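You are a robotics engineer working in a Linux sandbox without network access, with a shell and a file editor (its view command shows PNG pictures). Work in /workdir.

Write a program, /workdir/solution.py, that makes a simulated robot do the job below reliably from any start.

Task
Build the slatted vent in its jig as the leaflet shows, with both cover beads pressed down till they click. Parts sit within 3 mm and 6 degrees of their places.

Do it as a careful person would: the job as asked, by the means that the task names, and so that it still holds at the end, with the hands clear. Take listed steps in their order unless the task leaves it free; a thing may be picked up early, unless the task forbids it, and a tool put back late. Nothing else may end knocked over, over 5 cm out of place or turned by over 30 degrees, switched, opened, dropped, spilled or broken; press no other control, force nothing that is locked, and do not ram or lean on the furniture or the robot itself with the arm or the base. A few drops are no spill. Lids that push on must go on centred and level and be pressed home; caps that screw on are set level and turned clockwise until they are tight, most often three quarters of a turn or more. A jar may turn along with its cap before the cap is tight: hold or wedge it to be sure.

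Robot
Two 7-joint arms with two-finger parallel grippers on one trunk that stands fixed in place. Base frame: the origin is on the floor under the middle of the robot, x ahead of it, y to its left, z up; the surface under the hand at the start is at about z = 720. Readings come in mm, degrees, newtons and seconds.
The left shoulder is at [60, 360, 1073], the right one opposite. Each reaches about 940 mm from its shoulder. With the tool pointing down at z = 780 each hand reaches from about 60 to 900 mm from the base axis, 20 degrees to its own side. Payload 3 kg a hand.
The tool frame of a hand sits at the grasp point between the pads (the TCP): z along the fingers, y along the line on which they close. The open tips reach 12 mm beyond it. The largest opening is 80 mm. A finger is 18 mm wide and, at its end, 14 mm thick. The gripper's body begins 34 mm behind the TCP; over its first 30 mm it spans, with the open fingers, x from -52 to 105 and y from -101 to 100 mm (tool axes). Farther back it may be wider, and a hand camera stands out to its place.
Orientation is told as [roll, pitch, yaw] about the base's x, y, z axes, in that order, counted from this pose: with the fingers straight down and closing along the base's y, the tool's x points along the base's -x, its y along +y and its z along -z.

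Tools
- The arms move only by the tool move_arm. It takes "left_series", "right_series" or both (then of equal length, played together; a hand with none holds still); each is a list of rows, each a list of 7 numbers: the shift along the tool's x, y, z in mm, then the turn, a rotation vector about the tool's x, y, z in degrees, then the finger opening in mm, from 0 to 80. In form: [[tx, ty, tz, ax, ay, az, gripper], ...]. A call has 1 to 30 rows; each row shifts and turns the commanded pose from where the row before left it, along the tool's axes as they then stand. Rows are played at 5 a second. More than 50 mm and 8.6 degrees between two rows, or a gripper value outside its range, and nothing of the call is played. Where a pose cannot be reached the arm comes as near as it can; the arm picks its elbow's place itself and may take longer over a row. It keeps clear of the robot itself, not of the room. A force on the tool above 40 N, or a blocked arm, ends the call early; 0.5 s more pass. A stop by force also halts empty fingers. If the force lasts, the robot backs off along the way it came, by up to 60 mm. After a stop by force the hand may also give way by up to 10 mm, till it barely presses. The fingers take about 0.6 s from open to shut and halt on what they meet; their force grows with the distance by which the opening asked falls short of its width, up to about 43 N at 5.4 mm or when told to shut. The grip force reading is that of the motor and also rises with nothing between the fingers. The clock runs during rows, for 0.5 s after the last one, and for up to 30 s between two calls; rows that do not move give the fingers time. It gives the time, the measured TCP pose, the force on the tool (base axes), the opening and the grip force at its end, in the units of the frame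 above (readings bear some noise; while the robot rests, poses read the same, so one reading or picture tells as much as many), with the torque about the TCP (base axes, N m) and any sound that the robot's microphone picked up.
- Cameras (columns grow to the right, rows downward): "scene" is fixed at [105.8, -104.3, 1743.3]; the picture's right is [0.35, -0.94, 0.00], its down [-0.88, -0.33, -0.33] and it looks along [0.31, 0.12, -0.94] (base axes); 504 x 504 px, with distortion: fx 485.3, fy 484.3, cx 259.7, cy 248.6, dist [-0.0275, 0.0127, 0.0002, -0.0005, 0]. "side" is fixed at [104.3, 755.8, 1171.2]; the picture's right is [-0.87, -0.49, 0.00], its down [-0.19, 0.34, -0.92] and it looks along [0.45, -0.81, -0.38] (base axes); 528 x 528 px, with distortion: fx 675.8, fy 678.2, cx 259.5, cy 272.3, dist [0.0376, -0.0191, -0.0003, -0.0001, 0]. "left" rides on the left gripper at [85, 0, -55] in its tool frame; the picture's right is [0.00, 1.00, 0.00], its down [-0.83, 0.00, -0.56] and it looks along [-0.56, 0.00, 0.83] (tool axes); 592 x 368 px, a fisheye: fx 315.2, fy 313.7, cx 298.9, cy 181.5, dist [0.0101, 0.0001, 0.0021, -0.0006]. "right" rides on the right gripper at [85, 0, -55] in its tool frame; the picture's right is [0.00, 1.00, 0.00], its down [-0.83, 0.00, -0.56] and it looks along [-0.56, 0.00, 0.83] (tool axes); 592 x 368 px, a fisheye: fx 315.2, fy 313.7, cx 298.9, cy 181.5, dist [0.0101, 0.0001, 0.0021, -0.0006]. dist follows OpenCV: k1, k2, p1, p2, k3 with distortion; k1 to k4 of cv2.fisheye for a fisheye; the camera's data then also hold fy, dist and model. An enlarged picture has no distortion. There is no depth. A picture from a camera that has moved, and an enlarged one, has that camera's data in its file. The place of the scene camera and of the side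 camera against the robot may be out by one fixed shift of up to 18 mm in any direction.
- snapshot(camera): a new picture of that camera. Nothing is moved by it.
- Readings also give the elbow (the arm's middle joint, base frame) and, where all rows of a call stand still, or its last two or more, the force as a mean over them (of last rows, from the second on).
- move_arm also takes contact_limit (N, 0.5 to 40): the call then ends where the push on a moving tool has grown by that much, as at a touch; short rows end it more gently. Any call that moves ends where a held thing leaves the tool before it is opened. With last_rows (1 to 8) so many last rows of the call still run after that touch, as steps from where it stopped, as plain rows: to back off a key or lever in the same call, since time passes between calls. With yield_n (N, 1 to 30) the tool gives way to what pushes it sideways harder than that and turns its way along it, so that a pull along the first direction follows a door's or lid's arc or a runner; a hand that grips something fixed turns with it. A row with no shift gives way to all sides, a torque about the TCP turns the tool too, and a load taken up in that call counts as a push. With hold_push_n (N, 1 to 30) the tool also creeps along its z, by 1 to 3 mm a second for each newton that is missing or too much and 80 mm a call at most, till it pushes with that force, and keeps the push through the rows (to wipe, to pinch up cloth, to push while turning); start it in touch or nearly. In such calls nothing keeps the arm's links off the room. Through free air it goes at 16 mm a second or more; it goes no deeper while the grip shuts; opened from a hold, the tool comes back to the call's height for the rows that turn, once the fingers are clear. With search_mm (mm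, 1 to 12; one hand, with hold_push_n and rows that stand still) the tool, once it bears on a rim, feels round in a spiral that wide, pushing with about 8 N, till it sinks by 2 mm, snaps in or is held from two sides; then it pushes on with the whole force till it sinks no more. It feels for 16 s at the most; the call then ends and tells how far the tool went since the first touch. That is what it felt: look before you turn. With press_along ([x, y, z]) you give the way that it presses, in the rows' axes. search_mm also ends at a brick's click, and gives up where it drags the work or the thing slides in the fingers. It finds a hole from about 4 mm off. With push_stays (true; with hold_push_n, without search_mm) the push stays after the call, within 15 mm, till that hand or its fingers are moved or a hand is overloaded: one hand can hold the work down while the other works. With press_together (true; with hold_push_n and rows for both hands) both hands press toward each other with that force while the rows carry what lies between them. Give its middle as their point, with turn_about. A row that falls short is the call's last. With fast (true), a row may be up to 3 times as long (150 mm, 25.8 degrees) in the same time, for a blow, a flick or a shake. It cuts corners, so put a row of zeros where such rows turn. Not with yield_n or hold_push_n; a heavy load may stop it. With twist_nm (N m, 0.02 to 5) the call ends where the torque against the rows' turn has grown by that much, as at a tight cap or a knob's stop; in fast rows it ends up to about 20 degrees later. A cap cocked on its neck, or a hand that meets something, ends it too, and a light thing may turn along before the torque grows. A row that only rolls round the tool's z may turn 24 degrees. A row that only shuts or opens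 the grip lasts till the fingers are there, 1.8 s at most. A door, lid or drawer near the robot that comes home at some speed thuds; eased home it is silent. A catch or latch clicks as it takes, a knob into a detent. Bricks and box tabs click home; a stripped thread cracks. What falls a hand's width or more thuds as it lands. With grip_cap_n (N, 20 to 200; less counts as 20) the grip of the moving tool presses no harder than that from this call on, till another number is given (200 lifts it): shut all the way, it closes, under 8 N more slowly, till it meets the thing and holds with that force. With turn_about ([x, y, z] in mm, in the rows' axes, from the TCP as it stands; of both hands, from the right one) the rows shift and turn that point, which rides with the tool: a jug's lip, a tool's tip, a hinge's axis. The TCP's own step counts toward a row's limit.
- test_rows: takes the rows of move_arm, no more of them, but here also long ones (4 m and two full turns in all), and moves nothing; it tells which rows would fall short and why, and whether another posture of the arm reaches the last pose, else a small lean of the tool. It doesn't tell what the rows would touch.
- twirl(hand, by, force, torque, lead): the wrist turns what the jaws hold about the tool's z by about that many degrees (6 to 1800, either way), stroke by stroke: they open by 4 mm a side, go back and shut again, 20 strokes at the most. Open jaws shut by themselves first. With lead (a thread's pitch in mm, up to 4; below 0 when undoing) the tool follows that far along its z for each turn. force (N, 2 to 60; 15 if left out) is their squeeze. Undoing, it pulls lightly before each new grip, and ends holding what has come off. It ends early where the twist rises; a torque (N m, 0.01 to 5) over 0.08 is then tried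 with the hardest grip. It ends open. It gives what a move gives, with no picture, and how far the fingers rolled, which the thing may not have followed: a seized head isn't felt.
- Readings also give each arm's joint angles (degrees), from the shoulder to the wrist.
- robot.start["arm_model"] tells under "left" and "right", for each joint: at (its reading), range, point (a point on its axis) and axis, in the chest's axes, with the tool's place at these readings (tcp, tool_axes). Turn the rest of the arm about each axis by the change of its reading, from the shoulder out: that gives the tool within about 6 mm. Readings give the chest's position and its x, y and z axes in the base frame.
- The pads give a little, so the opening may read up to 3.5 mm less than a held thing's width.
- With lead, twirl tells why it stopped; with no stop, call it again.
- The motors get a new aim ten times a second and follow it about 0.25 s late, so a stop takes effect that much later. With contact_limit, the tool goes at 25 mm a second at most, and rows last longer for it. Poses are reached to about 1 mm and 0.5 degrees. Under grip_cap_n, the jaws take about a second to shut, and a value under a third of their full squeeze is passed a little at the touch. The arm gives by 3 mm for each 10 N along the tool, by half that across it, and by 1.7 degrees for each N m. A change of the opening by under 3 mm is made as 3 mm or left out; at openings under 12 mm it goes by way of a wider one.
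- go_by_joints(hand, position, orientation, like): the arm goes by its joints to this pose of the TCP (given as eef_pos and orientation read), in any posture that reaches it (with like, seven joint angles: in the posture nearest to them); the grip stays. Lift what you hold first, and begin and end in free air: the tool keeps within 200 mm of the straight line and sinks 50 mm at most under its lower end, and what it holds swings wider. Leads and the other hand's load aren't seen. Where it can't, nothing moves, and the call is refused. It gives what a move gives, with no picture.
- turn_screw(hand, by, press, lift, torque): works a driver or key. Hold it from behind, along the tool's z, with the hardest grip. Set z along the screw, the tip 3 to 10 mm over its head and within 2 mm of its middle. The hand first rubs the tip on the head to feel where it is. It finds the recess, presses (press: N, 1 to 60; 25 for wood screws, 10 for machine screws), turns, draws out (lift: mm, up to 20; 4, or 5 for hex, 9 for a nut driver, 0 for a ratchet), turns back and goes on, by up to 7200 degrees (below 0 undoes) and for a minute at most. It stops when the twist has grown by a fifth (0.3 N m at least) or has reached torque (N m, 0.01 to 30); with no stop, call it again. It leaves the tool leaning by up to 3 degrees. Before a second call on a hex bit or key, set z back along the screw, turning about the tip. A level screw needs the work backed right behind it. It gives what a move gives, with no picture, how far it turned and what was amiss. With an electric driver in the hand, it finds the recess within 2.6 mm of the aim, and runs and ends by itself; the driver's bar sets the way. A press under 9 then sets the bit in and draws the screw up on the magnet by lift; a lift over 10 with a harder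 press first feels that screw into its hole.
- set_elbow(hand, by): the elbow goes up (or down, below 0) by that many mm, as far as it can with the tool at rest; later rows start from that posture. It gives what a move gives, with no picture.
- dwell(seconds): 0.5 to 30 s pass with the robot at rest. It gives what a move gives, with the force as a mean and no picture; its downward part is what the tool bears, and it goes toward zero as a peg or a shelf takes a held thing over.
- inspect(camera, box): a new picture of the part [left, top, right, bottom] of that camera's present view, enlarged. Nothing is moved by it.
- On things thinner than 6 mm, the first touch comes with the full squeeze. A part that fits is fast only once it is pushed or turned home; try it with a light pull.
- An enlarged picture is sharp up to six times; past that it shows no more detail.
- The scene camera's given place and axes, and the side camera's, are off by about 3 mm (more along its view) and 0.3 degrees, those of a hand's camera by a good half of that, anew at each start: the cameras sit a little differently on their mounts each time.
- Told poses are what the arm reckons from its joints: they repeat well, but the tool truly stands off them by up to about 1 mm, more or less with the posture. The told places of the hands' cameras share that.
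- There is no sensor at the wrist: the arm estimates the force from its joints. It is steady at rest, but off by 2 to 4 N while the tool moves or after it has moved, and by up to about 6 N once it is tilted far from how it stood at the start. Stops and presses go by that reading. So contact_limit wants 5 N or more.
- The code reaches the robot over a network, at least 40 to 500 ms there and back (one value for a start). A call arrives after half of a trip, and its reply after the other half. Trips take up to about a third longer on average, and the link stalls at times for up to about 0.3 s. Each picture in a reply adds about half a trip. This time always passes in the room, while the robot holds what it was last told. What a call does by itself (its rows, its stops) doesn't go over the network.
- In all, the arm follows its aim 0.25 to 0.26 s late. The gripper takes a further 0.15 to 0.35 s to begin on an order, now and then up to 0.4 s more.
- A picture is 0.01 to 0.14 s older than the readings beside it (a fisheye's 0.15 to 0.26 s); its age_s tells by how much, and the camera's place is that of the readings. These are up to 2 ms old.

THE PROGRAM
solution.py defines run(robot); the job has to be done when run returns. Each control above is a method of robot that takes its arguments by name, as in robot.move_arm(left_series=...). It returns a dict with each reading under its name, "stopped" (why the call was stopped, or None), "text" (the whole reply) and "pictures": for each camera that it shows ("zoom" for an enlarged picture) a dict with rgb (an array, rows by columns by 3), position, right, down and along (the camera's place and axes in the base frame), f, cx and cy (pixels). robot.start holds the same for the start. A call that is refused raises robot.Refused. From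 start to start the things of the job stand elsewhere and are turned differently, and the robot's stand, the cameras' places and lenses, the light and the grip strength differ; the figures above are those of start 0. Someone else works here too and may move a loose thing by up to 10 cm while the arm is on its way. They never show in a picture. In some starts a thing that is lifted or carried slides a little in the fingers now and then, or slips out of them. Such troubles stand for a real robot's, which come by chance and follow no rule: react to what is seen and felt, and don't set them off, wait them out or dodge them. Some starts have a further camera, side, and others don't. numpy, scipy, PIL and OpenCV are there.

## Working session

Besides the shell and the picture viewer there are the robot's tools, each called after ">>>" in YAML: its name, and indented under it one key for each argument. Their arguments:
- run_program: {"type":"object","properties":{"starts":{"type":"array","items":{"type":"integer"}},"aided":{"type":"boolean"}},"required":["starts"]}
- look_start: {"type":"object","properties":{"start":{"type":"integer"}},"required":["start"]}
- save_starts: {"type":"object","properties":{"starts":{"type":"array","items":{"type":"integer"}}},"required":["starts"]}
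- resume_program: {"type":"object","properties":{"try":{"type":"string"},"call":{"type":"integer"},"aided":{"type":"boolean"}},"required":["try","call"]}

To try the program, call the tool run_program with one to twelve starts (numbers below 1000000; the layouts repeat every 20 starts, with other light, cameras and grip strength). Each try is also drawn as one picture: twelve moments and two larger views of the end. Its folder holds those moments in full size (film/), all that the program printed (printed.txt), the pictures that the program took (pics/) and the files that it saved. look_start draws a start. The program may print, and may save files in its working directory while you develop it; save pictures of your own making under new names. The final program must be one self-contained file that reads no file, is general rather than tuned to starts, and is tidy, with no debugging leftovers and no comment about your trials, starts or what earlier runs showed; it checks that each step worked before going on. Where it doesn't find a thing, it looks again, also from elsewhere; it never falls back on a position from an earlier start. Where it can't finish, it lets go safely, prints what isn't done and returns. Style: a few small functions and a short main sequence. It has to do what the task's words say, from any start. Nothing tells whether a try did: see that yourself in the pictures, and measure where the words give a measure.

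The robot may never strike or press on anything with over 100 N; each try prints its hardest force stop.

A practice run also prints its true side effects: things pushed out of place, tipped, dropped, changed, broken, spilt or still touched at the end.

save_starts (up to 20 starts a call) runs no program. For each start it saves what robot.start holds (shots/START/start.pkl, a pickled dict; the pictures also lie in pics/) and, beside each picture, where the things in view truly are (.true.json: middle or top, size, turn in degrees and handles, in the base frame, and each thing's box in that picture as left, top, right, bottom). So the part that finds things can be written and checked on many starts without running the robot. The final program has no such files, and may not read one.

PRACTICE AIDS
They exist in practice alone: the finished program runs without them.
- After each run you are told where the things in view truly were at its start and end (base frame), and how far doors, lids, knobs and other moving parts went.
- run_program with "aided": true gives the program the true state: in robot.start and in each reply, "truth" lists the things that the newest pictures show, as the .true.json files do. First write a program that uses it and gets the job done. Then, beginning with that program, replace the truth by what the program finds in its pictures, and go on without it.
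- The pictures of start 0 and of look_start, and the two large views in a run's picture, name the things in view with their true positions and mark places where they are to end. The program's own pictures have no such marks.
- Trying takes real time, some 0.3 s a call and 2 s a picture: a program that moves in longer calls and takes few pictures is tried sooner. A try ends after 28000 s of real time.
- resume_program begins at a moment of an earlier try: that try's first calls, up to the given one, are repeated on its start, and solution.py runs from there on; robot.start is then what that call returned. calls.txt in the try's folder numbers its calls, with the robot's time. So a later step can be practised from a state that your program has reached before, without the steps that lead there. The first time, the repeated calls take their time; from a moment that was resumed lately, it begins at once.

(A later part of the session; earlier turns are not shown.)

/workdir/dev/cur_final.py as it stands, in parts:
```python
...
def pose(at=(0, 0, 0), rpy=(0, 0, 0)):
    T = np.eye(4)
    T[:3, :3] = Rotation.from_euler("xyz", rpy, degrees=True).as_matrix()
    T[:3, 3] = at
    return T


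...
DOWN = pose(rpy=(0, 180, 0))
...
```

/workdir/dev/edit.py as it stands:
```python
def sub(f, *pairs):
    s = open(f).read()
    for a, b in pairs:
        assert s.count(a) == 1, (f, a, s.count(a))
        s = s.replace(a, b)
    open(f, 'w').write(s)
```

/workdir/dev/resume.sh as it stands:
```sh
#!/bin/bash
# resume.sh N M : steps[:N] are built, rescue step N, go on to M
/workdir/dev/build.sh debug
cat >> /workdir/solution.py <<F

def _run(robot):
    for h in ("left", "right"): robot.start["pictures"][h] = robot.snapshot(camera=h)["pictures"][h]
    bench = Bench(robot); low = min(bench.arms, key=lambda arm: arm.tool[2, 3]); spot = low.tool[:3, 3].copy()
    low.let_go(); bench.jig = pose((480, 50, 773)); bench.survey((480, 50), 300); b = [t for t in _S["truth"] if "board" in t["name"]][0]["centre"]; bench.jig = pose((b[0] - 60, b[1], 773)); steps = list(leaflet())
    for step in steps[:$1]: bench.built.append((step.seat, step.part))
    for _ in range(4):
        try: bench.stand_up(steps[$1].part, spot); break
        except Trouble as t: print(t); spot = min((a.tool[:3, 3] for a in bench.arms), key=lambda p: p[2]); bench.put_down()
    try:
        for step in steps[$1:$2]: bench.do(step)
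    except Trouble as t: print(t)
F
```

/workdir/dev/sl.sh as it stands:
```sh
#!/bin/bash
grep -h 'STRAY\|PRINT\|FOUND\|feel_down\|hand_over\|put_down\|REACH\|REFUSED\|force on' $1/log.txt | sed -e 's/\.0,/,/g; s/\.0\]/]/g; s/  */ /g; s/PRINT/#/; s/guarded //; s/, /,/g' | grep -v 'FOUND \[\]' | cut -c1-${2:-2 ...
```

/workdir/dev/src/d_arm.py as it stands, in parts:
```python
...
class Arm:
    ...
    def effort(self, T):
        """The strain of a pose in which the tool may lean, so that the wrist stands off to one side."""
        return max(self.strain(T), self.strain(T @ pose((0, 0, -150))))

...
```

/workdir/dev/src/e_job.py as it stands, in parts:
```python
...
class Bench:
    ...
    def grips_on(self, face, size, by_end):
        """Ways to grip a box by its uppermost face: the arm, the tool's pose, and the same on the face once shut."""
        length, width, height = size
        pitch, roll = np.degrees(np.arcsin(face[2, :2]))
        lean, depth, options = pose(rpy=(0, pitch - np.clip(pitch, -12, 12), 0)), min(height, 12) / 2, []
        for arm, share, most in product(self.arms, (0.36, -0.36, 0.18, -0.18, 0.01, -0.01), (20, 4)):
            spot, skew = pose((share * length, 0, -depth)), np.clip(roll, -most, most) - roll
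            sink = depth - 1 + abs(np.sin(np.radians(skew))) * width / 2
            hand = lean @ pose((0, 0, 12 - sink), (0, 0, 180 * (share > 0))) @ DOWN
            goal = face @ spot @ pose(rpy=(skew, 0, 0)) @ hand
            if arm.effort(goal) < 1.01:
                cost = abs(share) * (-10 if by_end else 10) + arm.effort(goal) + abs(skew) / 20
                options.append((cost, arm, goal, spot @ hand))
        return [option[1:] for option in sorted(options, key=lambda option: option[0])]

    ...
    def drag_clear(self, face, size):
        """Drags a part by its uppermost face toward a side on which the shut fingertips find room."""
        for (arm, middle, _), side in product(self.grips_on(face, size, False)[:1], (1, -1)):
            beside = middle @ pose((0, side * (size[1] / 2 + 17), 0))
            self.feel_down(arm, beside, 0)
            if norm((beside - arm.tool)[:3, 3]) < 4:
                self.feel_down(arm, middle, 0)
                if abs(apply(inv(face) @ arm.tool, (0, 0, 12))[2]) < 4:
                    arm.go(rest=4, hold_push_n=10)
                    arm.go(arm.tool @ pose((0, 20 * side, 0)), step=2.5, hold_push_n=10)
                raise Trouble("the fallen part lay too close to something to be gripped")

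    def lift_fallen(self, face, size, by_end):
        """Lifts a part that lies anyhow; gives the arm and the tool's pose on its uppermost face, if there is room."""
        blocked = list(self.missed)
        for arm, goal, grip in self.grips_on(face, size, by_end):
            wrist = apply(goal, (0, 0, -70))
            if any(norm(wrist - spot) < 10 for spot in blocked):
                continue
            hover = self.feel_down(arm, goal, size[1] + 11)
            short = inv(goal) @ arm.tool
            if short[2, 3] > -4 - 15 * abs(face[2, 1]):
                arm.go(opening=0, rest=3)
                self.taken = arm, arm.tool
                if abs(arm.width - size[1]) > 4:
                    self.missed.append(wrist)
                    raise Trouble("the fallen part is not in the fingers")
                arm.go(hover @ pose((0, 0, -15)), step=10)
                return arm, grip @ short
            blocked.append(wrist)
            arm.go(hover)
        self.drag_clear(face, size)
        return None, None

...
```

>>> resume_program:
  try: "037_start502"
  call: 156
  aided: true

```text
start 502: the program ran to its end; ended at 480 s after 152 calls; force stops 0; side effects: none; picture: runs/040_start502/film.png
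truly, at the start (base frame, mm): far vent stile middle [665.0, 157.0, 759.0], turned 91.0 degrees; dovetailed rail middle [427.0, -100.0, 755.0], turned -90.0 degrees; dovetailed rail middle [593.0, -100.0, 755.0], turned -90.0 degrees; vent slat middle [395.0, 325.0, 754.0], turned 0.0 degrees; vent slat middle [437.0, 325.0, 754.0], turned 0.0 degrees; vent slat middle [479.0, 325.0, 754.0], turned 0.0 degrees; vent slat middle [521.0, 325.0, 754.0], turned 0.0 degrees; vent slat middle [563.0, 325.0, 754.0], turned 0.0 degrees; vent slat middle [605.0, 325.0, 754.0], turned 0.0 degrees; walnut cover bead middle [490.0, -168.0, 753.0], turned 0.0 degrees; walnut cover bead middle [490.0, -215.0, 753.0], turned 0.0 degrees; vent kit board middle [510.0, 90.0, 734.0], turned -90.0 degrees; near vent stile middle [375.0, 90.0, 759.0], turned -90.0 degrees; folded orange t-shirt middle [520.0, 661.0, 749.0], turned -89.0 degrees; folded orange t-shirt middle [526.0, 653.0, 729.0], turned -91.0 degrees; vent leaflet middle [819.0, 135.0, 853.0], turned -93.0 degrees
truly, at the end (base frame, mm): far vent stile middle [525.0, 91.0, 759.0], turned -90.0 degrees; dovetailed rail middle [450.0, -17.0, 755.0], turned -90.0 degrees; dovetailed rail middle [450.0, 199.0, 755.0], turned -90.0 degrees; vent slat middle [450.0, 45.0, 756.0], turned 90.0 degrees; vent slat middle [437.0, 325.0, 754.0], turned 0.0 degrees; vent slat middle [479.0, 325.0, 754.0], turned 0.0 degrees; vent slat middle [521.0, 325.0, 754.0], turned 0.0 degrees; vent slat middle [449.0, 75.0, 756.0], turned 90.0 degrees; vent slat middle [610.0, 91.0, 754.0], turned 0.0 degrees; walnut cover bead middle [490.0, -168.0, 753.0], turned 0.0 degrees; walnut cover bead middle [490.0, -215.0, 753.0], turned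 0.0 degrees; near vent stile middle [375.0, 91.0, 759.0], turned -90.0 degrees; vent kit board middle [510.0, 90.0, 734.0], turned -90.0 degrees; vent leaflet middle [819.0, 135.0, 853.0], turned -93.0 degrees
truly, parts that move: first castor wheel turns from 0 (shut) to 360 (open) degrees: 0 at the start, 0 to 0 on the way, 0 at the end
the fallen part is not in the fingers
the slat still lies on its side
calls 152 pics 18 sim 480 real 203
```

>>> resume_program:
  try: "037_start505"
  call: 160
  aided: true

```text
start 505: the program ran to its end; ended at 1977 s after 1060 calls; force stops 0; side effects: vent slat1 is still touched; picture: runs/041_start505/film.png
truly, at the start (base frame, mm): far vent stile middle [710.0, -10.0, 759.0], turned -90.0 degrees; dovetailed rail middle [497.0, -217.0, 755.0], turned 95.0 degrees; dovetailed rail middle [693.0, -200.0, 755.0], turned -90.0 degrees; vent slat middle [495.0, 225.0, 754.0], turned 0.0 degrees; vent slat middle [537.0, 225.0, 754.0], turned 0.0 degrees; vent slat middle [579.0, 225.0, 754.0], turned 0.0 degrees; vent slat middle [621.0, 225.0, 754.0], turned 0.0 degrees; vent slat middle [663.0, 225.0, 754.0], turned 0.0 degrees; vent slat middle [705.0, 225.0, 754.0], turned 0.0 degrees; walnut cover bead middle [590.0, -268.0, 753.0], turned 0.0 degrees; walnut cover bead middle [590.0, -315.0, 753.0], turned 0.0 degrees; near vent stile middle [475.0, -10.0, 759.0], turned -90.0 degrees; vent kit board middle [610.0, -10.0, 734.0], turned -90.0 degrees
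truly, at the end (base frame, mm): far vent stile middle [626.0, -10.0, 759.0], turned -90.0 degrees; dovetailed rail middle [551.0, -118.0, 755.0], turned 90.0 degrees; dovetailed rail middle [551.0, 98.0, 755.0], turned -90.0 degrees; vent slat middle [495.0, 225.0, 754.0], turned 0.0 degrees; vent slat middle [548.0, -83.0, 796.0], turned 90.0 degrees; vent slat middle [550.0, -75.0, 764.0], turned 143.0 degrees; vent slat middle [621.0, 225.0, 754.0], turned 0.0 degrees; vent slat middle [550.0, -25.0, 756.0], turned 90.0 degrees; vent slat middle [574.0, -77.0, 764.0], turned 149.0 degrees; walnut cover bead middle [590.0, -268.0, 753.0], turned 0.0 degrees; walnut cover bead middle [590.0, -315.0, 753.0], turned 0.0 degrees; near vent stile middle [475.0, -10.0, 759.0], turned -90.0 degrees; vent kit board middle [610.0, -10.0, 734.0], turned -90.0 degrees; folded orange t-shirt middle [620.0, 561.0, 749.0], turned -89.0 degrees; folded orange t-shirt middle [626.0, 553.0, 729.0], turned -91.0 degrees; vent leaflet middle [937.0, 81.0, 853.0], turned -88.0 degrees
the fallen part is not in the fingers
the fallen part lay too close to something to be gripped
the slat does not sit in its place
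right arm stopped: stopped in row 15 (right hand): the held thing left the tool; the commanded pose is now the measured one
the slat does not sit in its place
the slat does not go in
the slat does not go in
the slat does not go in
the slat does not go in
the slat does not go in
the slat does not sit in its place
the slat does not go in
a slat could not be fitted
calls 1060 pics 172 sim 1976 real 1730
```

```bash
cd /workdir/runs; ../dev/sl.sh 041_start505 200 | grep -v "changed by" | head -48; grep SEATED 041_start505/log.txt | head -8
```

```text
294.3 FOUND 0.64
294.3 STRAY slat views 6 spot [ 514. -140. 973.] -> [ 558. -69. 768. 82. 14. -175.] | slat est-true [-0.4 -0.7 2. ] tilt 100 TRUTH [([561,-86,764],-140,100)]
310.3 feel_down left [ -0.16 0.5 -28.15 0.25 -0.17 -0.08] True
322.5 feel_down left [ 0.27 -0.39 -2.3 -0.11 0.04 -0.26] False
324.3 # the fallen part is not in the fingers
346.9 FOUND 0.70
346.9 STRAY slat views 9 spot [608. -84. 793.] -> [563. -72. 762. 89. 15. 179.] | slat est-true [ 0.5 -0.5 -0.2] tilt 90 TRUTH [([562,-89,762],-180,90)]
362.5 feel_down left [ -0.1 0.48 -29.53 -0. 0.4 0.03] True
371.7 feel_down left [ -0.83 0.56 -22.66 0.1 -0.1 0.02] True
384.5 feel_down left [-0.05 -0.77 -9. -0.2 0.1 0.02] True
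397.6 feel_down left [ 0.47 -0.02 -16.4 0.06 0.1 -0.17] True
406.8 feel_down left [ 0.21 0.2 0.08 -0.04 0.2 -0.17] False
415.6 feel_down left [-0.11 -0.2 -5.65 0.34 -0. 0.21] True
419.6 # the fallen part lay too close to something to be gripped
435.9 FOUND 0.74
435.9 STRAY slat views 12 spot [559. -70. 777.] -> [566. -62. 763. -87. -14. -10.] | slat est-true [ 1. -0.7 0.1] tilt 93 TRUTH [([562,-79,762],-180,93)]
451.6 feel_down left [ -0.42 0.53 -24.46 -0.12 -0.39 -0.11] True
461.6 feel_down left [ 0.52 0.53 -23.04 -0.1 0. 0.01] True
473.8 feel_down left [ 0.02 0.44 -10.11 0.04 -0.01 -0.19] True
487.1 feel_down left [ 0.56 0.21 -17.09 -0.16 -0.09 -0.29] True
496.0 feel_down left [ 0.18 -0.27 -11.74 0.14 -0.31 0.19] True
504.3 feel_down left [ 0.09 -0.63 -17.31 0.24 0.11 -0.28] True
549.4 # the slat does not sit in its place
578.8 FOUND 0.56
578.8 STRAY slat views 22 spot [551. -67. 825.] -> [546. -83. 796. 40. -9. -4.] | slat est-true [-1. -0.3 1.6] tilt 43 TRUTH [([550,-72,781],94,43),([562,-65,762],159,91)]
596.3 feel_down left [0.44 0.4 0.69 0.01 0.31 0.24] False
603.8 # right arm stopped: stopped in row 15 (right hand): the held thing left the tool; the commanded pose is now the measured one
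630.1 STRAY slat views 26 spot [710. -13. 830.] -> None TRUTH [([562,-65,762],160,91)]
682.6 # the slat does not sit in its place
703.6 STRAY slat views 37 spot [550. -67. 825.] -> None TRUTH [([550,-64,777],96,43),([562,-65,761],156,90)]
961.6 # the slat does not go in
970.0 put_down left [ -0.81 1. -24.69 -0. 0.1 -0. ] True
1005.5 STRAY slat views 69 spot [536. 225. 795.] -> None TRUTH [([554,-81,767],151,89),([565,-72,762],151,90)]
1033.6 STRAY slat views 72 spot [548. -88. 807.] -> None TRUTH [([554,-81,767],151,89),([565,-72,762],151,90)]
1140.4 # the slat does not go in
1148.1 put_down left [ -0.2 1.05 -28.89 -0.1 -0. -0. ] True
1183.7 STRAY slat views 88 spot [536. 225. 800.] -> None TRUTH [([553,-79,766],152,90),([564,-72,762],152,90)]
1210.6 STRAY slat views 91 spot [550. -92. 813.] -> None TRUTH [([553,-79,766],152,90),([564,-72,762],152,90)]
1317.4 # the slat does not go in
1325.7 put_down left [ -0.44 0.38 -24. -0.2 0.3 0.1 ] True
1360.4 STRAY slat views 107 spot [537. 224. 795.] -> None TRUTH [([552,-77,765],151,91),([567,-74,763],151,90)]
1388.8 STRAY slat views 110 spot [549. -90. 812.] -> None TRUTH [([552,-77,765],151,91),([567,-74,763],151,90)]
1499.4 # the slat does not go in
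1507.5 put_down left [ -0.84 0.48 -25.5 -0.2 0.3 0.1 ] True
1541.9 STRAY slat views 126 spot [537. 223. 797.] -> None TRUTH [([552,-75,764],152,91),([573,-77,764],152,90)]
1570.0 STRAY slat views 129 spot [550. -91. 812.] -> None TRUTH [([552,-75,764],152,91),([573,-77,764],152,90)]
1683.2 # the slat does not go in
1691.5 put_down left [ 0.95 0.67 -23.59 0. -0.3 -0.2 ] True
549.4    SEATED slat finish 0.36 [ 0.    0.   -4.18 -0.   -0.01 -0.  ]
643.7    SEATED slat recover 0.25 [-0.    0.   -1.   -0.    0.04  0.01]
682.6    SEATED slat finish 0.22 [ 0.12 -0.    2.66  0.    0.    0.  ]
718.5    SEATED slat recover 0.26 [ 0.12 -0.    2.7  -0.   -0.03 -0.01]
1047.0    SEATED slat recover 0.30 [-0.    0.   -0.95 -0.    0.02  0.01]
1224.3    SEATED slat recover 0.32 [-0.    0.   -0.7   0.    0.05  0.02]
1401.3    SEATED slat recover 0.33 [-0.    0.   -2.46  0.    0.02  0.  ]
1583.7    SEATED slat recover 0.31 [ 0.    0.   -0.53 -0.   -0.01 -0.  ]
```

```bash
cd /workdir/dev; python g9.py 041_start505 5 560 -90 | head -3; grep -n "def stand_up" -B75 -A62 src/e_job.py | sed -n '1,10p' >/dev/null; diff src_v6/e_job.py src/e_job.py | wc -l
```

```text
standing []
[ 560.  -70.  768.   86.   12. -175.] 0.62
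[560. -70. 768. -86. -12.   5.] 0.61
66
```

View /workdir/dev/v.png

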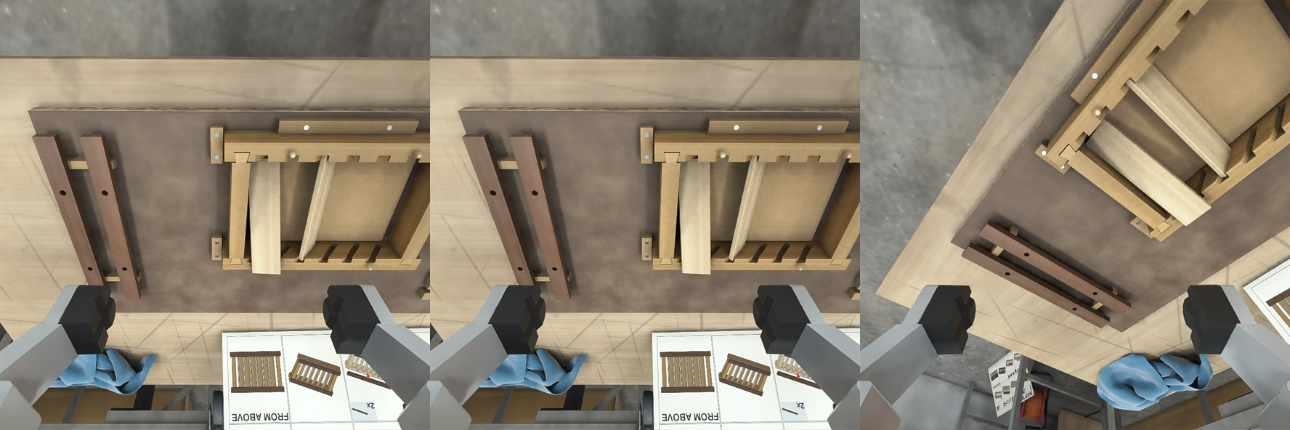

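```bash
cd /workdir/dev/src; PYTHONPATH=.. python - <<'EOF'
from edit import sub
sub('e_job.py',
 ("""        for arm, share, most in product(self.arms, (0.36, -0.36, 0.18, -0.18, 0.01, -0.01), (20, 4)):
            spot, skew = pose((share * length, 0, -depth)), np.clip(roll, -most, most) - roll
            sink = depth - 1 + abs(np.sin(np.radians(skew))) * width / 2
            hand = lean @ pose((0, 0, 12 - sink), (0, 0, 180 * (share > 0))) @ DOWN
""", """        shares = (0.01, 0.18, 0.36, 0.44) if height < 12 else (0.01, 0.18, 0.36)
        for arm, share, end, most in product(self.arms, shares, (1, -1), (20, 4)):
            spot, skew = pose((end * share * length, 0, -depth)), np.clip(roll, -most, most) - roll
            sink = depth + 1.5 + abs(np.sin(np.radians(skew))) * width / 2
            hand = lean @ pose((0, 0, 12 - sink), (0, 0, 180 * (end > 0))) @ DOWN
"""),
 ("cost = abs(share) * (-10 if by_end else 10) + arm.effort(goal) + abs(skew) / 20", "cost = share * (-10 if by_end else 10) + arm.effort(goal) + abs(skew) / 40"),
 ("            if norm((beside - arm.tool)[:3, 3]) < 4:\n", "            if norm((beside - arm.tool)[:3, 3]) < 6:\n"),
 ("            if short[2, 3] > -4 - 15 * abs(face[2, 1]):\n", "            if short[2, 3] > -6 - 15 * abs(face[2, 1]):\n"))
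EOF
sed -n '/def grips_on/,/def hand_over/p' e_job.py; cd ..; ./resume.sh 4 5
```

```text
    def grips_on(self, face, size, by_end):
        """Ways to grip a box by its uppermost face: the arm, the tool's pose, and the same on the face once shut."""
        length, width, height = size
        pitch, roll = np.degrees(np.arcsin(face[2, :2]))
        lean, depth, options = pose(rpy=(0, pitch - np.clip(pitch, -12, 12), 0)), min(height, 12) / 2, []
        shares = (0.01, 0.18, 0.36, 0.44) if height < 12 else (0.01, 0.18, 0.36)
        for arm, share, end, most in product(self.arms, shares, (1, -1), (20, 4)):
            spot, skew = pose((end * share * length, 0, -depth)), np.clip(roll, -most, most) - roll
            sink = depth + 1.5 + abs(np.sin(np.radians(skew))) * width / 2
            hand = lean @ pose((0, 0, 12 - sink), (0, 0, 180 * (end > 0))) @ DOWN
            goal = face @ spot @ pose(rpy=(skew, 0, 0)) @ hand
            if arm.effort(goal) < 1.01:
                cost = share * (-10 if by_end else 10) + arm.effort(goal) + abs(skew) / 40
                options.append((cost, arm, goal, spot @ hand))
        return [option[1:] for option in sorted(options, key=lambda option: option[0])]

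    def feel_down(self, arm, goal, opening):
        """Lowers the hand toward a pose until it touches something; gives the pose from which it set out."""
        hover = goal @ pose((0, 0, -max(30, self.jig[2, 3] + 35 - goal[2, 3])))
        arm.approach(raised(hover, 15), opening)
        arm.settle(hover, 1)
        arm.go(goal, step=4, contact_limit=10)
        return hover

    def drag_clear(self, face, size):
        """Drags a part by its uppermost face toward a side on which the shut fingertips find room."""
        for (arm, middle, _), side in product(self.grips_on(face, size, False)[:1], (1, -1)):
            beside = middle @ pose((0, side * (size[1] / 2 + 17), 0))
            self.feel_down(arm, beside, 0)
            if norm((beside - arm.tool)[:3, 3]) < 6:
                self.feel_down(arm, middle, 0)
                if abs(apply(inv(face) @ arm.tool, (0, 0, 12))[2]) < 4:
                    arm.go(rest=4, hold_push_n=10)
                    arm.go(arm.tool @ pose((0, 20 * side, 0)), step=2.5, hold_push_n=10)
                raise Trouble("the fallen part lay too close to something to be gripped")

    def lift_fallen(self, face, size, by_end):
        """Lifts a part that lies anyhow; gives the arm and the tool's pose on its uppermost face, if there is room."""
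        blocked = list(self.missed)
        for arm, goal, grip in self.grips_on(face, size, by_end):
            wrist = apply(goal, (0, 0, -70))
            if any(norm(wrist - spot) < 10 for spot in blocked):
                continue
            hover = self.feel_down(arm, goal, size[1] + 11)
            short = inv(goal) @ arm.tool
            if short[2, 3] > -6 - 15 * abs(face[2, 1]):
                arm.go(opening=0, rest=3)
                self.taken = arm, arm.tool
                if abs(arm.width - size[1]) > 4:
                    self.missed.append(wrist)
                    raise Trouble("the fallen part is not in the fingers")
                arm.go(hover @ pose((0, 0, -15)), step=10)
                return arm, grip @ short
            blocked.append(wrist)
            arm.go(hover)
        self.drag_clear(face, size)
        return None, None

    def hand_over(self, arm, grip, size):
1010 /workdir/solution.py
```

>>> resume_program:
  try: "037_start505"
  call: 160
  aided: true

```text
start 505: the program ran to its end; ended at 401 s after 82 calls; force stops 0; side effects: vent slat5 on the floor; picture: runs/042_start505/film.png
truly, at the start (base frame, mm): far vent stile middle [710.0, -10.0, 759.0], turned -90.0 degrees; dovetailed rail middle [497.0, -217.0, 755.0], turned 95.0 degrees; dovetailed rail middle [693.0, -200.0, 755.0], turned -90.0 degrees; vent slat middle [495.0, 225.0, 754.0], turned 0.0 degrees; vent slat middle [537.0, 225.0, 754.0], turned 0.0 degrees; vent slat middle [579.0, 225.0, 754.0], turned 0.0 degrees; vent slat middle [621.0, 225.0, 754.0], turned 0.0 degrees; vent slat middle [663.0, 225.0, 754.0], turned 0.0 degrees; vent slat middle [705.0, 225.0, 754.0], turned 0.0 degrees; walnut cover bead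 middle [590.0, -268.0, 753.0], turned 0.0 degrees; walnut cover bead middle [590.0, -315.0, 753.0], turned 0.0 degrees; near vent stile middle [475.0, -10.0, 759.0], turned -90.0 degrees; vent kit board middle [610.0, -10.0, 734.0], turned -90.0 degrees
truly, at the end (base frame, mm): far vent stile middle [626.0, -10.0, 759.0], turned -90.0 degrees; dovetailed rail middle [550.0, -118.0, 755.0], turned 90.0 degrees; dovetailed rail middle [550.0, 98.0, 755.0], turned -90.0 degrees; vent slat middle [495.0, 225.0, 754.0], turned 0.0 degrees; vent slat middle [549.0, -55.0, 756.0], turned 90.0 degrees; vent slat middle [579.0, 225.0, 754.0], turned 0.0 degrees; vent slat middle [621.0, 225.0, 754.0], turned 0.0 degrees; vent slat middle [550.0, -25.0, 756.0], turned 90.0 degrees; vent slat middle [244.0, -19.0, 3.0], turned 172.0 degrees; walnut cover bead middle [590.0, -268.0, 753.0], turned 0.0 degrees; walnut cover bead middle [590.0, -315.0, 753.0], turned 0.0 degrees; near vent stile middle [475.0, -11.0, 759.0], turned -90.0 degrees; vent kit board middle [610.0, -10.0, 734.0], turned -90.0 degrees; vent leaflet middle [937.0, 81.0, 853.0], turned -88.0 degrees
right arm stopped: stopped in row 19 (right hand): the held thing left the tool; the commanded pose is now the measured one
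calls 82 pics 15 sim 400 real 110
```

>>> resume_program:
  try: "037_start502"
  call: 156
  aided: true

```text
start 502: the program ran to its end; ended at 411 s after 112 calls; force stops 0; side effects: none; picture: runs/043_start502/film.png
truly, at the start (base frame, mm): far vent stile middle [665.0, 157.0, 759.0], turned 91.0 degrees; dovetailed rail middle [427.0, -100.0, 755.0], turned -90.0 degrees; dovetailed rail middle [593.0, -100.0, 755.0], turned -90.0 degrees; vent slat middle [395.0, 325.0, 754.0], turned 0.0 degrees; vent slat middle [437.0, 325.0, 754.0], turned 0.0 degrees; vent slat middle [479.0, 325.0, 754.0], turned 0.0 degrees; vent slat middle [521.0, 325.0, 754.0], turned 0.0 degrees; vent slat middle [563.0, 325.0, 754.0], turned 0.0 degrees; vent slat middle [605.0, 325.0, 754.0], turned 0.0 degrees; walnut cover bead middle [490.0, -168.0, 753.0], turned 0.0 degrees; walnut cover bead middle [490.0, -215.0, 753.0], turned 0.0 degrees; vent kit board middle [510.0, 90.0, 734.0], turned -90.0 degrees; near vent stile middle [375.0, 90.0, 759.0], turned -90.0 degrees; folded orange t-shirt middle [520.0, 661.0, 749.0], turned -89.0 degrees; folded orange t-shirt middle [526.0, 653.0, 729.0], turned -91.0 degrees; vent leaflet middle [819.0, 135.0, 853.0], turned -93.0 degrees
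truly, at the end (base frame, mm): far vent stile middle [526.0, 90.0, 759.0], turned -90.0 degrees; dovetailed rail middle [450.0, -17.0, 755.0], turned -90.0 degrees; dovetailed rail middle [451.0, 198.0, 755.0], turned -90.0 degrees; vent slat middle [395.0, 325.0, 754.0], turned 0.0 degrees; vent slat middle [437.0, 325.0, 754.0], turned 0.0 degrees; vent slat middle [479.0, 325.0, 754.0], turned 0.0 degrees; vent slat middle [450.0, 45.0, 756.0], turned 90.0 degrees; vent slat middle [450.0, 75.0, 756.0], turned 90.0 degrees; vent slat middle [610.0, 92.0, 754.0], turned 0.0 degrees; walnut cover bead middle [490.0, -168.0, 753.0], turned 0.0 degrees; walnut cover bead middle [490.0, -215.0, 753.0], turned 0.0 degrees; near vent stile middle [375.0, 91.0, 759.0], turned -90.0 degrees; vent kit board middle [510.0, 90.0, 734.0], turned -90.0 degrees; vent leaflet middle [819.0, 135.0, 853.0], turned -93.0 degrees
the slat still lies on its side
calls 112 pics 15 sim 411 real 134
```

```bash
cd /workdir; ls dev dev/src; wc -l dev/src/*; ls runs | tail -20; cat runs/042_start505/log.txt | tail -60
```

```text
dev:
aided.py
base.py
build.sh
c22.pkl
cur.py
cur_final.py
data.py
drop.sh
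drop3.sh
drops.pkl
edit.py
f1.py
f2.py
f3.py
f4.py
f5.py
f6.py
f7.out
f7.py
f8.py
f9.py
fall.py
fall2.py
final_v2.py
final_v3.py
final_v4.py
final_v5.py
g1.py
g10.out
g10.pkl
g10.py
g11.py
g2.pkl
g2.py
g256.png
g273.png
g3.py
g4.pkl
g4.py
g5.py
g6.py
g7.pkl
g7.py
g8.py
g9.py
lib.py
m1.py
m2.py
m3.py
m4.py
mont.py
plain.py
rect.py
resume.sh
rows.pkl
rows2.pkl
rows3.pkl
scenes0.png
scenes1.png
show.py
sl.sh
src
src_v1
src_v2
src_v3
src_v4
src_v5
src_v6
t1.py
t10.py
t11.py
t12.py
t13.py
t2.py
t20.py
t21.out
t21.py
t22.out
t22.py
t23.py
t24.py
t25.py
t26.py
t27.py
t3.py
t4.py
t5.py
t6.py
t7.py
t8.py
t9.py
truth.py
v.png
v2.png
v3.png
v4.png
vis.py
x1.py
z_base.py
z_drop.py
z_drop2.py
z_drop3.py
zz.py

dev/src:
a_head.py
b_kit.py
c_see.py
c_tilted.py
d_arm.py
e_job.py
z_debug.py
   71 dev/src/a_head.py
   71 dev/src/b_kit.py
  143 dev/src/c_see.py
  101 dev/src/c_tilted.py
  133 dev/src/d_arm.py
  413 dev/src/e_job.py
   80 dev/src/z_debug.py
 1012 total
034_start417
034_start418
035_start246
036_start246
037_start501
037_start502
037_start503
037_start505
037_start507
037_start509
037_start513
037_start515
037_start518
037_start519
038_start519
039_start515
040_start502
041_start505
042_start505
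043_start502
268.7 LOOK v001 call 11 calibrate l w 79.9 [ 390.6   49.7 1073.1   -0.     0.1   -0.3] [  9 -19  32 136  12  61  34]
268.7    best calibrate 0.91 [ 391.92   50.19 1069.36  179.87   -0.12  179.63] 
268.7 LOOK v002 call 12 survey l w 79.9 [ 390.6   49.7 1073.1   -0.     0.1   -0.3] [  9 -19  32 136  12  61  34]
280.8 LOOK v003 call 19 calibrate r w 79.9 [ 453.6 -140.4  972.8    0.3    0.    -0.1] [  8  -9  22 144   5  44  25]
280.8    best calibrate 0.92 [ 453.74 -140.96  970.38  179.69   -0.01  179.89] 
280.8 LOOK v004 call 20 survey r w 79.9 [ 453.6 -140.4  972.8    0.3    0.    -0.1] [  8  -9  22 144   5  44  25]
287.7 LOOK v005 call 24 survey r w 79.9 [475.  -94.5 973.4  -0.    0.2 -50. ] [-21  -3  53 136   3  46  80]
294.3 LOOK v006 call 28 survey r w 79.9 [ 475.1 -186.2  973.3    0.2    0.1   50. ] [ 21  -8   1 144   0  45 -28]
294.3    FOUND 0.63
294.3    STRAY slat views 6 spot [ 513. -140.  973.] -> [ 559.  -70.  769.   82.   14. -175.] | slat est-true [-0.3 -0.8  2.3] tilt 100 TRUTH [([561.0, -86.0, 764.0], -140.0, 100)]
310.2    call 33 stop: stopped in row 6 (right hand): the force on the tool changed by as muc heard: None [492.9, -99.0, 790.1] [-0.3, -1.1, 1.5]
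310.2    guarded feel_down left [ -0.63  -0.15 -32.76   0.01   0.08  -0.42] True
322.6    guarded feel_down left [ 1.08 -0.04 -1.64 -0.48  0.06 -0.14] False
330.6    call 42 stop: stopped in row 19 (right hand): the held thing left the tool; the comm heard: thud [432.1, -65.5, 910.5] [-0.6, -3.1, -0.4]
330.6 PRINT right arm stopped: stopped in row 19 (right hand): the held thing left the tool; the commanded pose is now the measured one
332.4    call 43 stop: None heard: thud, thud [432.2, -65.7, 910.4] [-0.2, -2.8, 0.3]
340.1 LOOK v007 call 48 survey r w 79.9 [400.2 -66.1 979.5  -0.1   8.1   0.1] [ 11  -7  28 139  10  54  32]
346.1 LOOK v008 call 52 survey r w 79.9 [421.3 -20.  975.7  -5.8   5.  -50.1] [ 77   2 -35 131   8  54  87]
352.7 LOOK v009 call 56 survey r w 79.9 [ 421.4 -111.6  976.2    6.1    5.    50.2] [ 24  -8   9 141   7  53 -22]
352.7    STRAY slat views 9 spot [432. -66. 910.] -> None  TRUTH [([244.0, -19.0, 3.0], 172.0, 90)]
368.9 LOOK v010 call 62 survey l w 79.9 [ 525.2  224.3 1023.    -0.     0.1   -0.3] [ 10  -7   6 135   1  53  15]
368.9    SIGHT slat [-13. 235.  -1.   0.  -0.  90.] q 0.93 1 | slat est-true [ 0.2 -0.   0.5] tilt 0
368.9    SIGHT slat [ 71. 235.  -1.  -0.  -0.  90.] q 0.93 1 | slat est-true [ 0.2 -0.1  0.5] tilt 0
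368.9    SIGHT slat [ 29. 235.  -1.  -0.   0.  90.] q 0.93 1 | slat est-true [ 0.3 -0.   0.5] tilt 0
368.9    SIGHT slat [-55. 235.  -1.   0.   0.  90.] q 0.92 1 | slat est-true [0.2 0.1 0.5] tilt 0
368.9    SIGHT slat [ 37. 249. -18.  -0.  -0.  90.] q 0.71 1 | slat est-true [  7.9  13.6 -16.5] tilt 0
368.9    SIGHT slat [ -7. 254. -18.  -0.  -0.  90.] q 0.69 1 | slat est-true [  5.6  18.6 -16.5] tilt 0
368.9    SIGHT slat [-15. 126.  -1.   0.   0.  -0.] q 0.60 1 | rail est-true [-14.6  17.7  -0.5] tilt 0
375.7 LOOK v011 call 66 look_closely l w 15.5 [537.3 225.  843.5   0.2  -0.1 -90.1] [-33  22  46 137 -32  31 -52]
375.7    best look_closely 0.92 [ 0.36 -0.34 -0.11  0.    0.   -0.05] | slat est-true [-0.1 -0.4  0.4] tilt 0
379.8    guarded pick left [ 0.17  0.21  0.38 -0.   -0.2  -0.05] False
381.4 LOOK v012 call 71 pick l w 5.0 [537.  224.7 773.6   0.   -0.2 -90.1] [-24  32  34 133 -44  25 -43]
381.4    best pick 0.90 [ 0.22  0.17  0.72 -0.   -0.03 -0.07] | slat est-true [ 0.1 -0.6  0.1] tilt 0
387.6 LOOK v013 call 74 insert l w 5.0 [548.5 -93.6 814.6  30.3   3.    1.7] [ 37  57  17  68 -30  85  61]
387.6    best sight_grip 0.84 [ 0.03 -0.01 -0.   -0.   -0.02 -0.07] | slat est-true [ 0.7 -0.2  0.7] tilt 30
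387.6    best sight_grip 0.96 [ 0.03 -0.01  0.01 -0.   -0.02 -0.06] | slat est-true [ 0.7 -0.3  0.7] tilt 30
387.6    fit sight_jig 0.80 shift [ 0.28 -0.61  0.93 -0.02 -0.05 -0.03] 
391.8    guarded insert left [ 0.    0.38  0.01 -0.12  0.5  -0.1 ] False
393.0    guarded insert left [-0.5   0.13 -0.56 -0.32 -0.28  0.03] False
393.0 LOOK v014 call 78 insert l w 5.0 [550.4 -81.9 797.   30.3  -0.5  -0.1] [ 35  56  17  74 -35  79  64]
393.0    best sight_grip 0.84 [ 0.   -0.06 -0.12  0.    0.    0.06] | slat est-true [ 0.8 -0.5  0.9] tilt 31
393.0    best sight_grip 0.97 [-0.03 -0.06 -0.06  0.    0.01  0.07] | slat est-true [ 0.8 -0.6  1. ] tilt 31
393.0    ENDS slat [-0.82 -0.16] [0.47 0.07] [0.02 0.13]
399.9 LOOK v015 call 82 is_seated l w 60.1 [549.7 -65.8 825.   -0.   -0.3  -0.1] [ 16  40  27 103 -26  42  57]
399.9    fit sight_jig 0.63 shift [-0.23  0.05  1.59  0.02 -0.11  0.01] 
399.9    fit is_seated 0.74 shift [-0.    0.   -0.73 -0.    0.2   0.06] | slat est-true [0.8 0.5 1.6] tilt 40
399.9    SEATED slat finish 0.74 [-0.    0.   -0.73 -0.    0.2   0.06]
```

```bash
cd /workdir; cat dev/build.sh; cat dev/src/a_head* dev/src/b_kit* dev/src/d_arm*
```

```text
#!/bin/bash
# build.sh debug|final
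cd /workdir/dev/src
if [ "$1" = final ]; then cat [a-y]_*.py | grep -v '#DBG' | grep -v '#LOG' | sed -e :a -e '/^\n*$/{$d;N;ba' -e '}' > /workdir/solution.py; else cat [a-z]_*.py | grep -v '#DBG' > /workdir/solution.py; fi
python -m py_compile /workdir/solution.py && wc -l /workdir/solution.py
"""Builds the slatted vent: far stile, two rails, six slats and two cover beads.

Everything is found with the hand cameras, by laying the parts' edges over the picture.
Poses are 4 x 4 matrices in mm and degrees. A part's frame lies in the middle of its top
face with x along it; the jig's frame lies midway between the stiles' top faces, with x
toward the far stile.
"""
from collections import namedtuple
from contextlib import suppress
from functools import cached_property
from itertools import product

import cv2
import numpy as np
from numpy.linalg import inv, norm
from scipy.spatial.transform import Rotation


# ---------------------------------------------------------------- geometry

def pose(at=(0, 0, 0), rpy=(0, 0, 0)):
    T = np.eye(4)
    T[:3, :3] = Rotation.from_euler("xyz", rpy, degrees=True).as_matrix()
    T[:3, 3] = at
    return T


def apply(T, points):
    return np.asarray(points, float) @ T[:3, :3].T + T[:3, 3]


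def raised(T, by):
    return pose((0, 0, by)) @ T


def turn_of(T):
    return Rotation.from_matrix(T[:3, :3]).as_rotvec(degrees=True)


def yaw_of(T):
    return np.degrees(np.arctan2(T[1, 0], T[0, 0]))


def line(*corners, z=0.0, longest=4.0):
    """A run of edges through the corners, cut into short pieces."""
    corners = np.array([(*corner, z)[:3] for corner in corners], float)
    pieces = []
    for a, b in zip(corners, corners[1:]):
        cuts = np.linspace(a, b, int(np.ceil(norm(b - a) / longest)) + 1)
        pieces += zip(cuts, cuts[1:])
    return np.array(pieces)


def oblong(x0, x1, y0, y1, z=0.0):
    return line((x0, y0), (x1, y0), (x1, y1), (x0, y1), (x0, y0), z=z)


def ring(x, y, radius, z=0.0):
    angles = np.arange(9) * np.pi / 4
    return line(*zip(x + radius * np.cos(angles), y + radius * np.sin(angles)), z=z)


def both(edges, mirror):
    return np.vstack([edges, edges * mirror])


def block(T, size):
    """The box that a part of this size fills at the pose T."""
    return T, np.multiply(size, (-0.5, -0.5, -1)), np.multiply(size, (0.5, 0.5, 0))


# ---------------------------------------------------------------- the kit and the hand

TABLE, BOARD, FRAME = 720, 17, 36          # the table's top; heights of the board and the frame
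MOUTHS = np.arange(6) * 30 - 88.6          # where the slots open, along a stile
PINS = (-60, 60)
DOWN = pose(rpy=(0, 180, 0))
FAR, NEAR = pose((75, 0, 0), (0, 0, 90)), pose((-75, 0, 0), (0, 0, 90))


def stile_edges():
    socket = np.array([(5.6, 10), (7.9, -0.3), (-7.9, -0.3), (-5.6, 10)])
    mouth = np.array([(6.3, 10), (6.3, 3), (-6.3, 3.5), (-6.3, 10)])
    cuts = [socket + (108, 0), *(mouth + (x, 0) for x in MOUTHS[::-1]), socket - (108, 0)]
    rim = line((-125, 10), (-125, -10), (125, -10), (125, 10), *np.vstack(cuts), (-125, 10))
    return np.vstack([rim, *(ring(x, 0, 2, 8) for x in PINS)])


def rail_edges():
    half = line((-64.5, -9.2), (64.5, -9.2), (64.5, -5.1), (75, -7.7), (75, 7.7), (64.5, 5.1), (64.5, 9.2))
    return both(half, (-1, -1, 1))


def slat_edges():
    end = np.vstack([line((71.5, -2.4), (71.5, 2.4), longest=1.7), line((71.5, -2), (71.5, 2), z=-35, longest=2)])
    return np.vstack([both(line((-71.5, 3), (71.5, 3)), (1, -1, 1)), both(end, (-1, 1, 1))])


def bead_edges():
    return np.vstack([oblong(-125, 125, -11.1, 11.1), *(ring(x, 0, 3.6) for x in PINS)])


def jig_edges():
    screws = [ring(x, y, 2.6, -23.7) for x, y in ((92, 42), (60, 132.3), (84, 132.3))]
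    stops = both(np.vstack([oblong(52.4, 91.6, 126, 138.6, -24), *screws]), (1, -1, 1))
    fence, plate = oblong(85.6, 98.6, -70, 70, -24), oblong(-64, 64, -89.5, 89.5, -32)
    return np.vstack([apply(NEAR, NEAR_STILE), stops, fence, plate])


def pad_edges(opening):
    """The rims of the finger pads that the hand's camera sees, in the tool's frame."""
    rims = [((9, 9.1, -5.9), (9, 9.1, 6)), ((8, 8, -6.9), (-8, 8, -6.9)),
            ((9, 2.5, 8), (9, 8.1, 8)), ((-9, 2.5, -6.6), (-9, 7, -6.6))]
    return both(np.vstack([line(*rim, longest=2.5) for rim in rims]) + (0, opening / 2, 0), (1, -1, 1))


def hand_blocks(tool, opening):
    finger = [(-0.5, 16, -8, 13), (8, 22, -16, -7), (11, 28, -36, -15)]
    boxes = [((-11, side * (opening / 2 + y0), z0), (11, side * (opening / 2 + y1), z1))
             for side in (-1, 1) for y0, y1, z0, z1 in finger]
    return [(tool, np.array(a), np.array(b)) for a, b in boxes + [((-30, -102, -100), (20, 102, -34))]]


# hold: the TCP over the top face. rests: heights over the table at which the part may stand.
# way: how it goes in, as shifts along and across it and the heights of its two ends. A stile
# and a slat go in with one end first, slide up to that end's stop, and are then laid level.
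# marks: edges that tell its top from its bottom when it lies on its side.
Part = namedtuple("Part", "name edges size hold rests way marks", defaults=[()])
STILE = Part("far stile", stile_edges(), (250, 20, 36), -8, (BOARD, 0),
             [(-3, 2, 15, 28), (-3, 2, 6, 18), (2.5, -2, 6, 18), (2.5, -2, 1, 2), (0, -0.5, -1.5, -1.5)],
             np.vstack([line((x - 2, 0, 0), (x - 2, 0, 8), (x + 2, 0, 8), (x + 2, 0, 0)) for x in PINS]))
RAIL = Part("rail", rail_edges(), (150, 18, 35.5), 0, (BOARD, 0), [(0, 0, 38.5, 38.5), (0, 0, -1, -1)],
            both(np.vstack([both(line((67, 5.7), (75, 7.7), z=z), (1, -1, 1)) for z in (0, -31.5)]), (-1, 1, 1)))
SLAT = Part("slat", slat_edges(), (143, 6, 35), 2, (BOARD, 0),
            [(-3, 0, 14, 23), (-3, 0, 5.5, 15), (1.8, 0, 5.5, 15), (1.8, 0, 2, 4), (0, 0, -1, -1)])
BEAD = Part("cover bead", bead_edges(), (250, 22, 9), 4.5, (BOARD + 12, BOARD, 0), [(0, 0, 8.5, 8.5), (0, 0, -3, -3)])
NEAR_STILE = STILE.edges * (1, -1, 1)
STILES = np.vstack([apply(NEAR, NEAR_STILE), apply(FAR, STILE.edges)])
SLAT_FLANK = [line((-55, y), (55, y), z=z) for y, z in ((-3, 0), (3, 0), (3, -35))]    # long edges seen once it is in
JIG = jig_edges()


# ---------------------------------------------------------------- moving

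class Trouble(Exception):
    """A step has not gone as it should."""


class Missing(Trouble):
    """A part is nowhere to be seen."""


def rows_between(a, b, step):
    move = inv(a) @ b
    shift, turn = move[:3, 3], turn_of(move)
    count = int(np.ceil(max(norm(shift) / step, norm(turn) / 8, 1)))
    return [[*Rotation.from_rotvec(-turn * i / count, degrees=True).apply(shift / count), *turn / count]
            for i in range(count)]


class Arm:
    """One arm, with its gripper and its camera."""

    def __init__(self, robot, hand):
        self.robot, self.hand, self.side = robot, hand, 1 if hand == "left" else -1
        self.opening, self.clicks, self.calibrated, self.partner = 80, 0, False, None
        self.read(robot.start)
        eye, picture = np.eye(4), robot.start["pictures"][hand]
        eye[:3] = np.transpose([picture[key] for key in ("right", "down", "along", "position")])
        self.mount = inv(self.tool) @ eye

    def read(self, reply):
        self.tool = pose(reply[self.hand + "_eef_pos"], reply[self.hand + "_orientation"]) @ DOWN
        self.width = reply[self.hand + "_gripper_width"]
        self.clicks += any(word in str(reply.get("heard")) for word in ("snap", "click"))

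    def go(self, *goals, opening=None, step=40, rest=0, **limits):
        """Moves the tool through the goals; tells whether a touch ended the move."""
        self.opening = self.opening if opening is None else opening
        rows = [row for a, b in zip((self.tool, *goals), goals) for row in rows_between(a, b, step)]
        rows = [[float(value) for value in (*row, self.opening)] for row in rows + [[0] * 6] * rest]
        for first in range(0, len(rows), 30):
            reply = self.robot.move_arm(**{self.hand + "_series": rows[first:first + 30]}, **limits)
            self.read(reply)
            if reply["stopped"] and (not limits or "left the tool" in reply["stopped"]):
                raise Trouble(f"{self.hand} arm stopped: {reply['stopped']}")
            if reply["stopped"]:
                return True
        return False

    def bearing(self, T):
        """Distance of a tool pose from the shoulder, and its yaw counted from the wrist's middle."""
        x, y = T[0, 3] - 60, T[1, 3] - 360 * self.side
        twist = yaw_of(T @ DOWN) - np.degrees(np.arctan2(y, x)) + 45 * self.side
        return np.hypot(x, y), (twist + 180) % 360 - 180

    def strain(self, T):
        """How much of the arm's reach or of its wrist's travel a tool pose takes up."""
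        reach, twist = self.bearing(T)
        return max(reach / 790, 295 / reach, abs(twist) / 164)

    def effort(self, T):
        """The strain of a pose in which the tool may lean, so that the wrist stands off to one side."""
        return max(self.strain(T), self.strain(T @ pose((0, 0, -150))))

    def travel(self, goal, over, **options):
        """Goes up to a height, across, and down to the goal, turning the way that the wrist allows."""
        start, end = (raised(T, max(0, over - T[2, 3])) for T in (self.tool, goal))
        turn = (yaw_of(end @ DOWN) - yaw_of(start @ DOWN) + 180) % 360 - 180
        turn += 360 * round((self.bearing(end)[1] - self.bearing(start)[1] - turn) / 360)
        midway = pose((start[:3, 3] + end[:3, 3]) / 2, (0, 0, yaw_of(start @ DOWN) + turn / 2)) @ DOWN
        self.go(start, midway, end, goal, rest=2, **options)

    def settle(self, goal, within=0.5):
        """Creeps up on a pose until the ends of what the hand holds stand where they should."""
        ends = [(-70, 0, 30), (70, 0, 30)]
        for share in (1, 0.6, 0.6, 0.6, 0.6):
            move = inv(self.tool) @ goal
            self.go(self.tool @ pose(move[:3, 3] * share, turn_of(move) * share))
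            miss = norm((apply(inv(goal) @ self.tool, ends) - ends)[:, :2], axis=1).max()
            if miss < within:
                break
        if miss > 3:
            raise Trouble(f"{self.hand} arm falls {miss:.0f} mm short")

    def swing(self, goal):
        """Takes the empty hand to a pose high over the bench, and unwinds the arm on the way."""
        self.go(raised(self.tool, max(0, TABLE + 200 - self.tool[2, 3])))
        angles = Rotation.from_matrix((goal @ DOWN)[:3, :3]).as_euler("xyz", degrees=True)
        try:
            self.read(self.robot.go_by_joints(hand=self.hand, position=goal[:3, 3].tolist(),
                                              orientation=angles.tolist(), like=[0, 0, 0, 130, 0, 50, 0]))
        except self.robot.Refused:
            self.travel(goal, 0)

    def park(self):
        spot = pose((430, 570 * self.side, TABLE + 290)) @ DOWN
        if norm(self.tool[:3, 3] - spot[:3, 3]) > 20:
            self.swing(spot)

    def approach(self, goal, opening):
        """Brings the empty hand down to a pose, with the other arm out of the way."""
        self.partner.park()
        self.swing(raised(goal, max(0, TABLE + 200 - goal[2, 3])))
        self.go(goal, opening=opening, rest=3)

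    def let_go(self):
        self.go(opening=min(max(self.width + 13, 20), 80), rest=3)
        self.go(self.tool @ pose((0, 0, -22)), step=15)

    def withdraw(self):
        """Lets go of the end of a part that the other hand holds, and makes way."""
        self.let_go()
        self.go(self.tool @ pose((80, 0, -30)))
        self.park()

    def look(self, blocks=()):
        picture = self.robot.inspect(camera=self.hand, box=[112, 0, 480, 368])["pictures"]["zoom"]
        return View(picture, self.tool @ self.mount, [*hand_blocks(self.tool, self.width), *blocks])

    def calibrate(self):
        """Learns how the camera sits on the hand from where it sees the finger pads."""
        for opening in (80, 55, 30):
            self.go(opening=opening, rest=4)
            view = self.look()
            view.blocks = []
            pads, slack = pad_edges(self.width), (3, 3, 3, 0.17, 0.17, 0.17)
            seen, quality = best_of(view.fit(pads, self.tool @ pose(shift), slack)
                                    for shift in product(range(-6, 7, 3), range(-6, 7, 2), range(-6, 7, 3)))
            if quality > 0.78:
                self.mount, self.calibrated = inv(seen) @ view.eye, True
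                return
        raise Trouble(f"the {self.hand} camera does not show the fingers")
```

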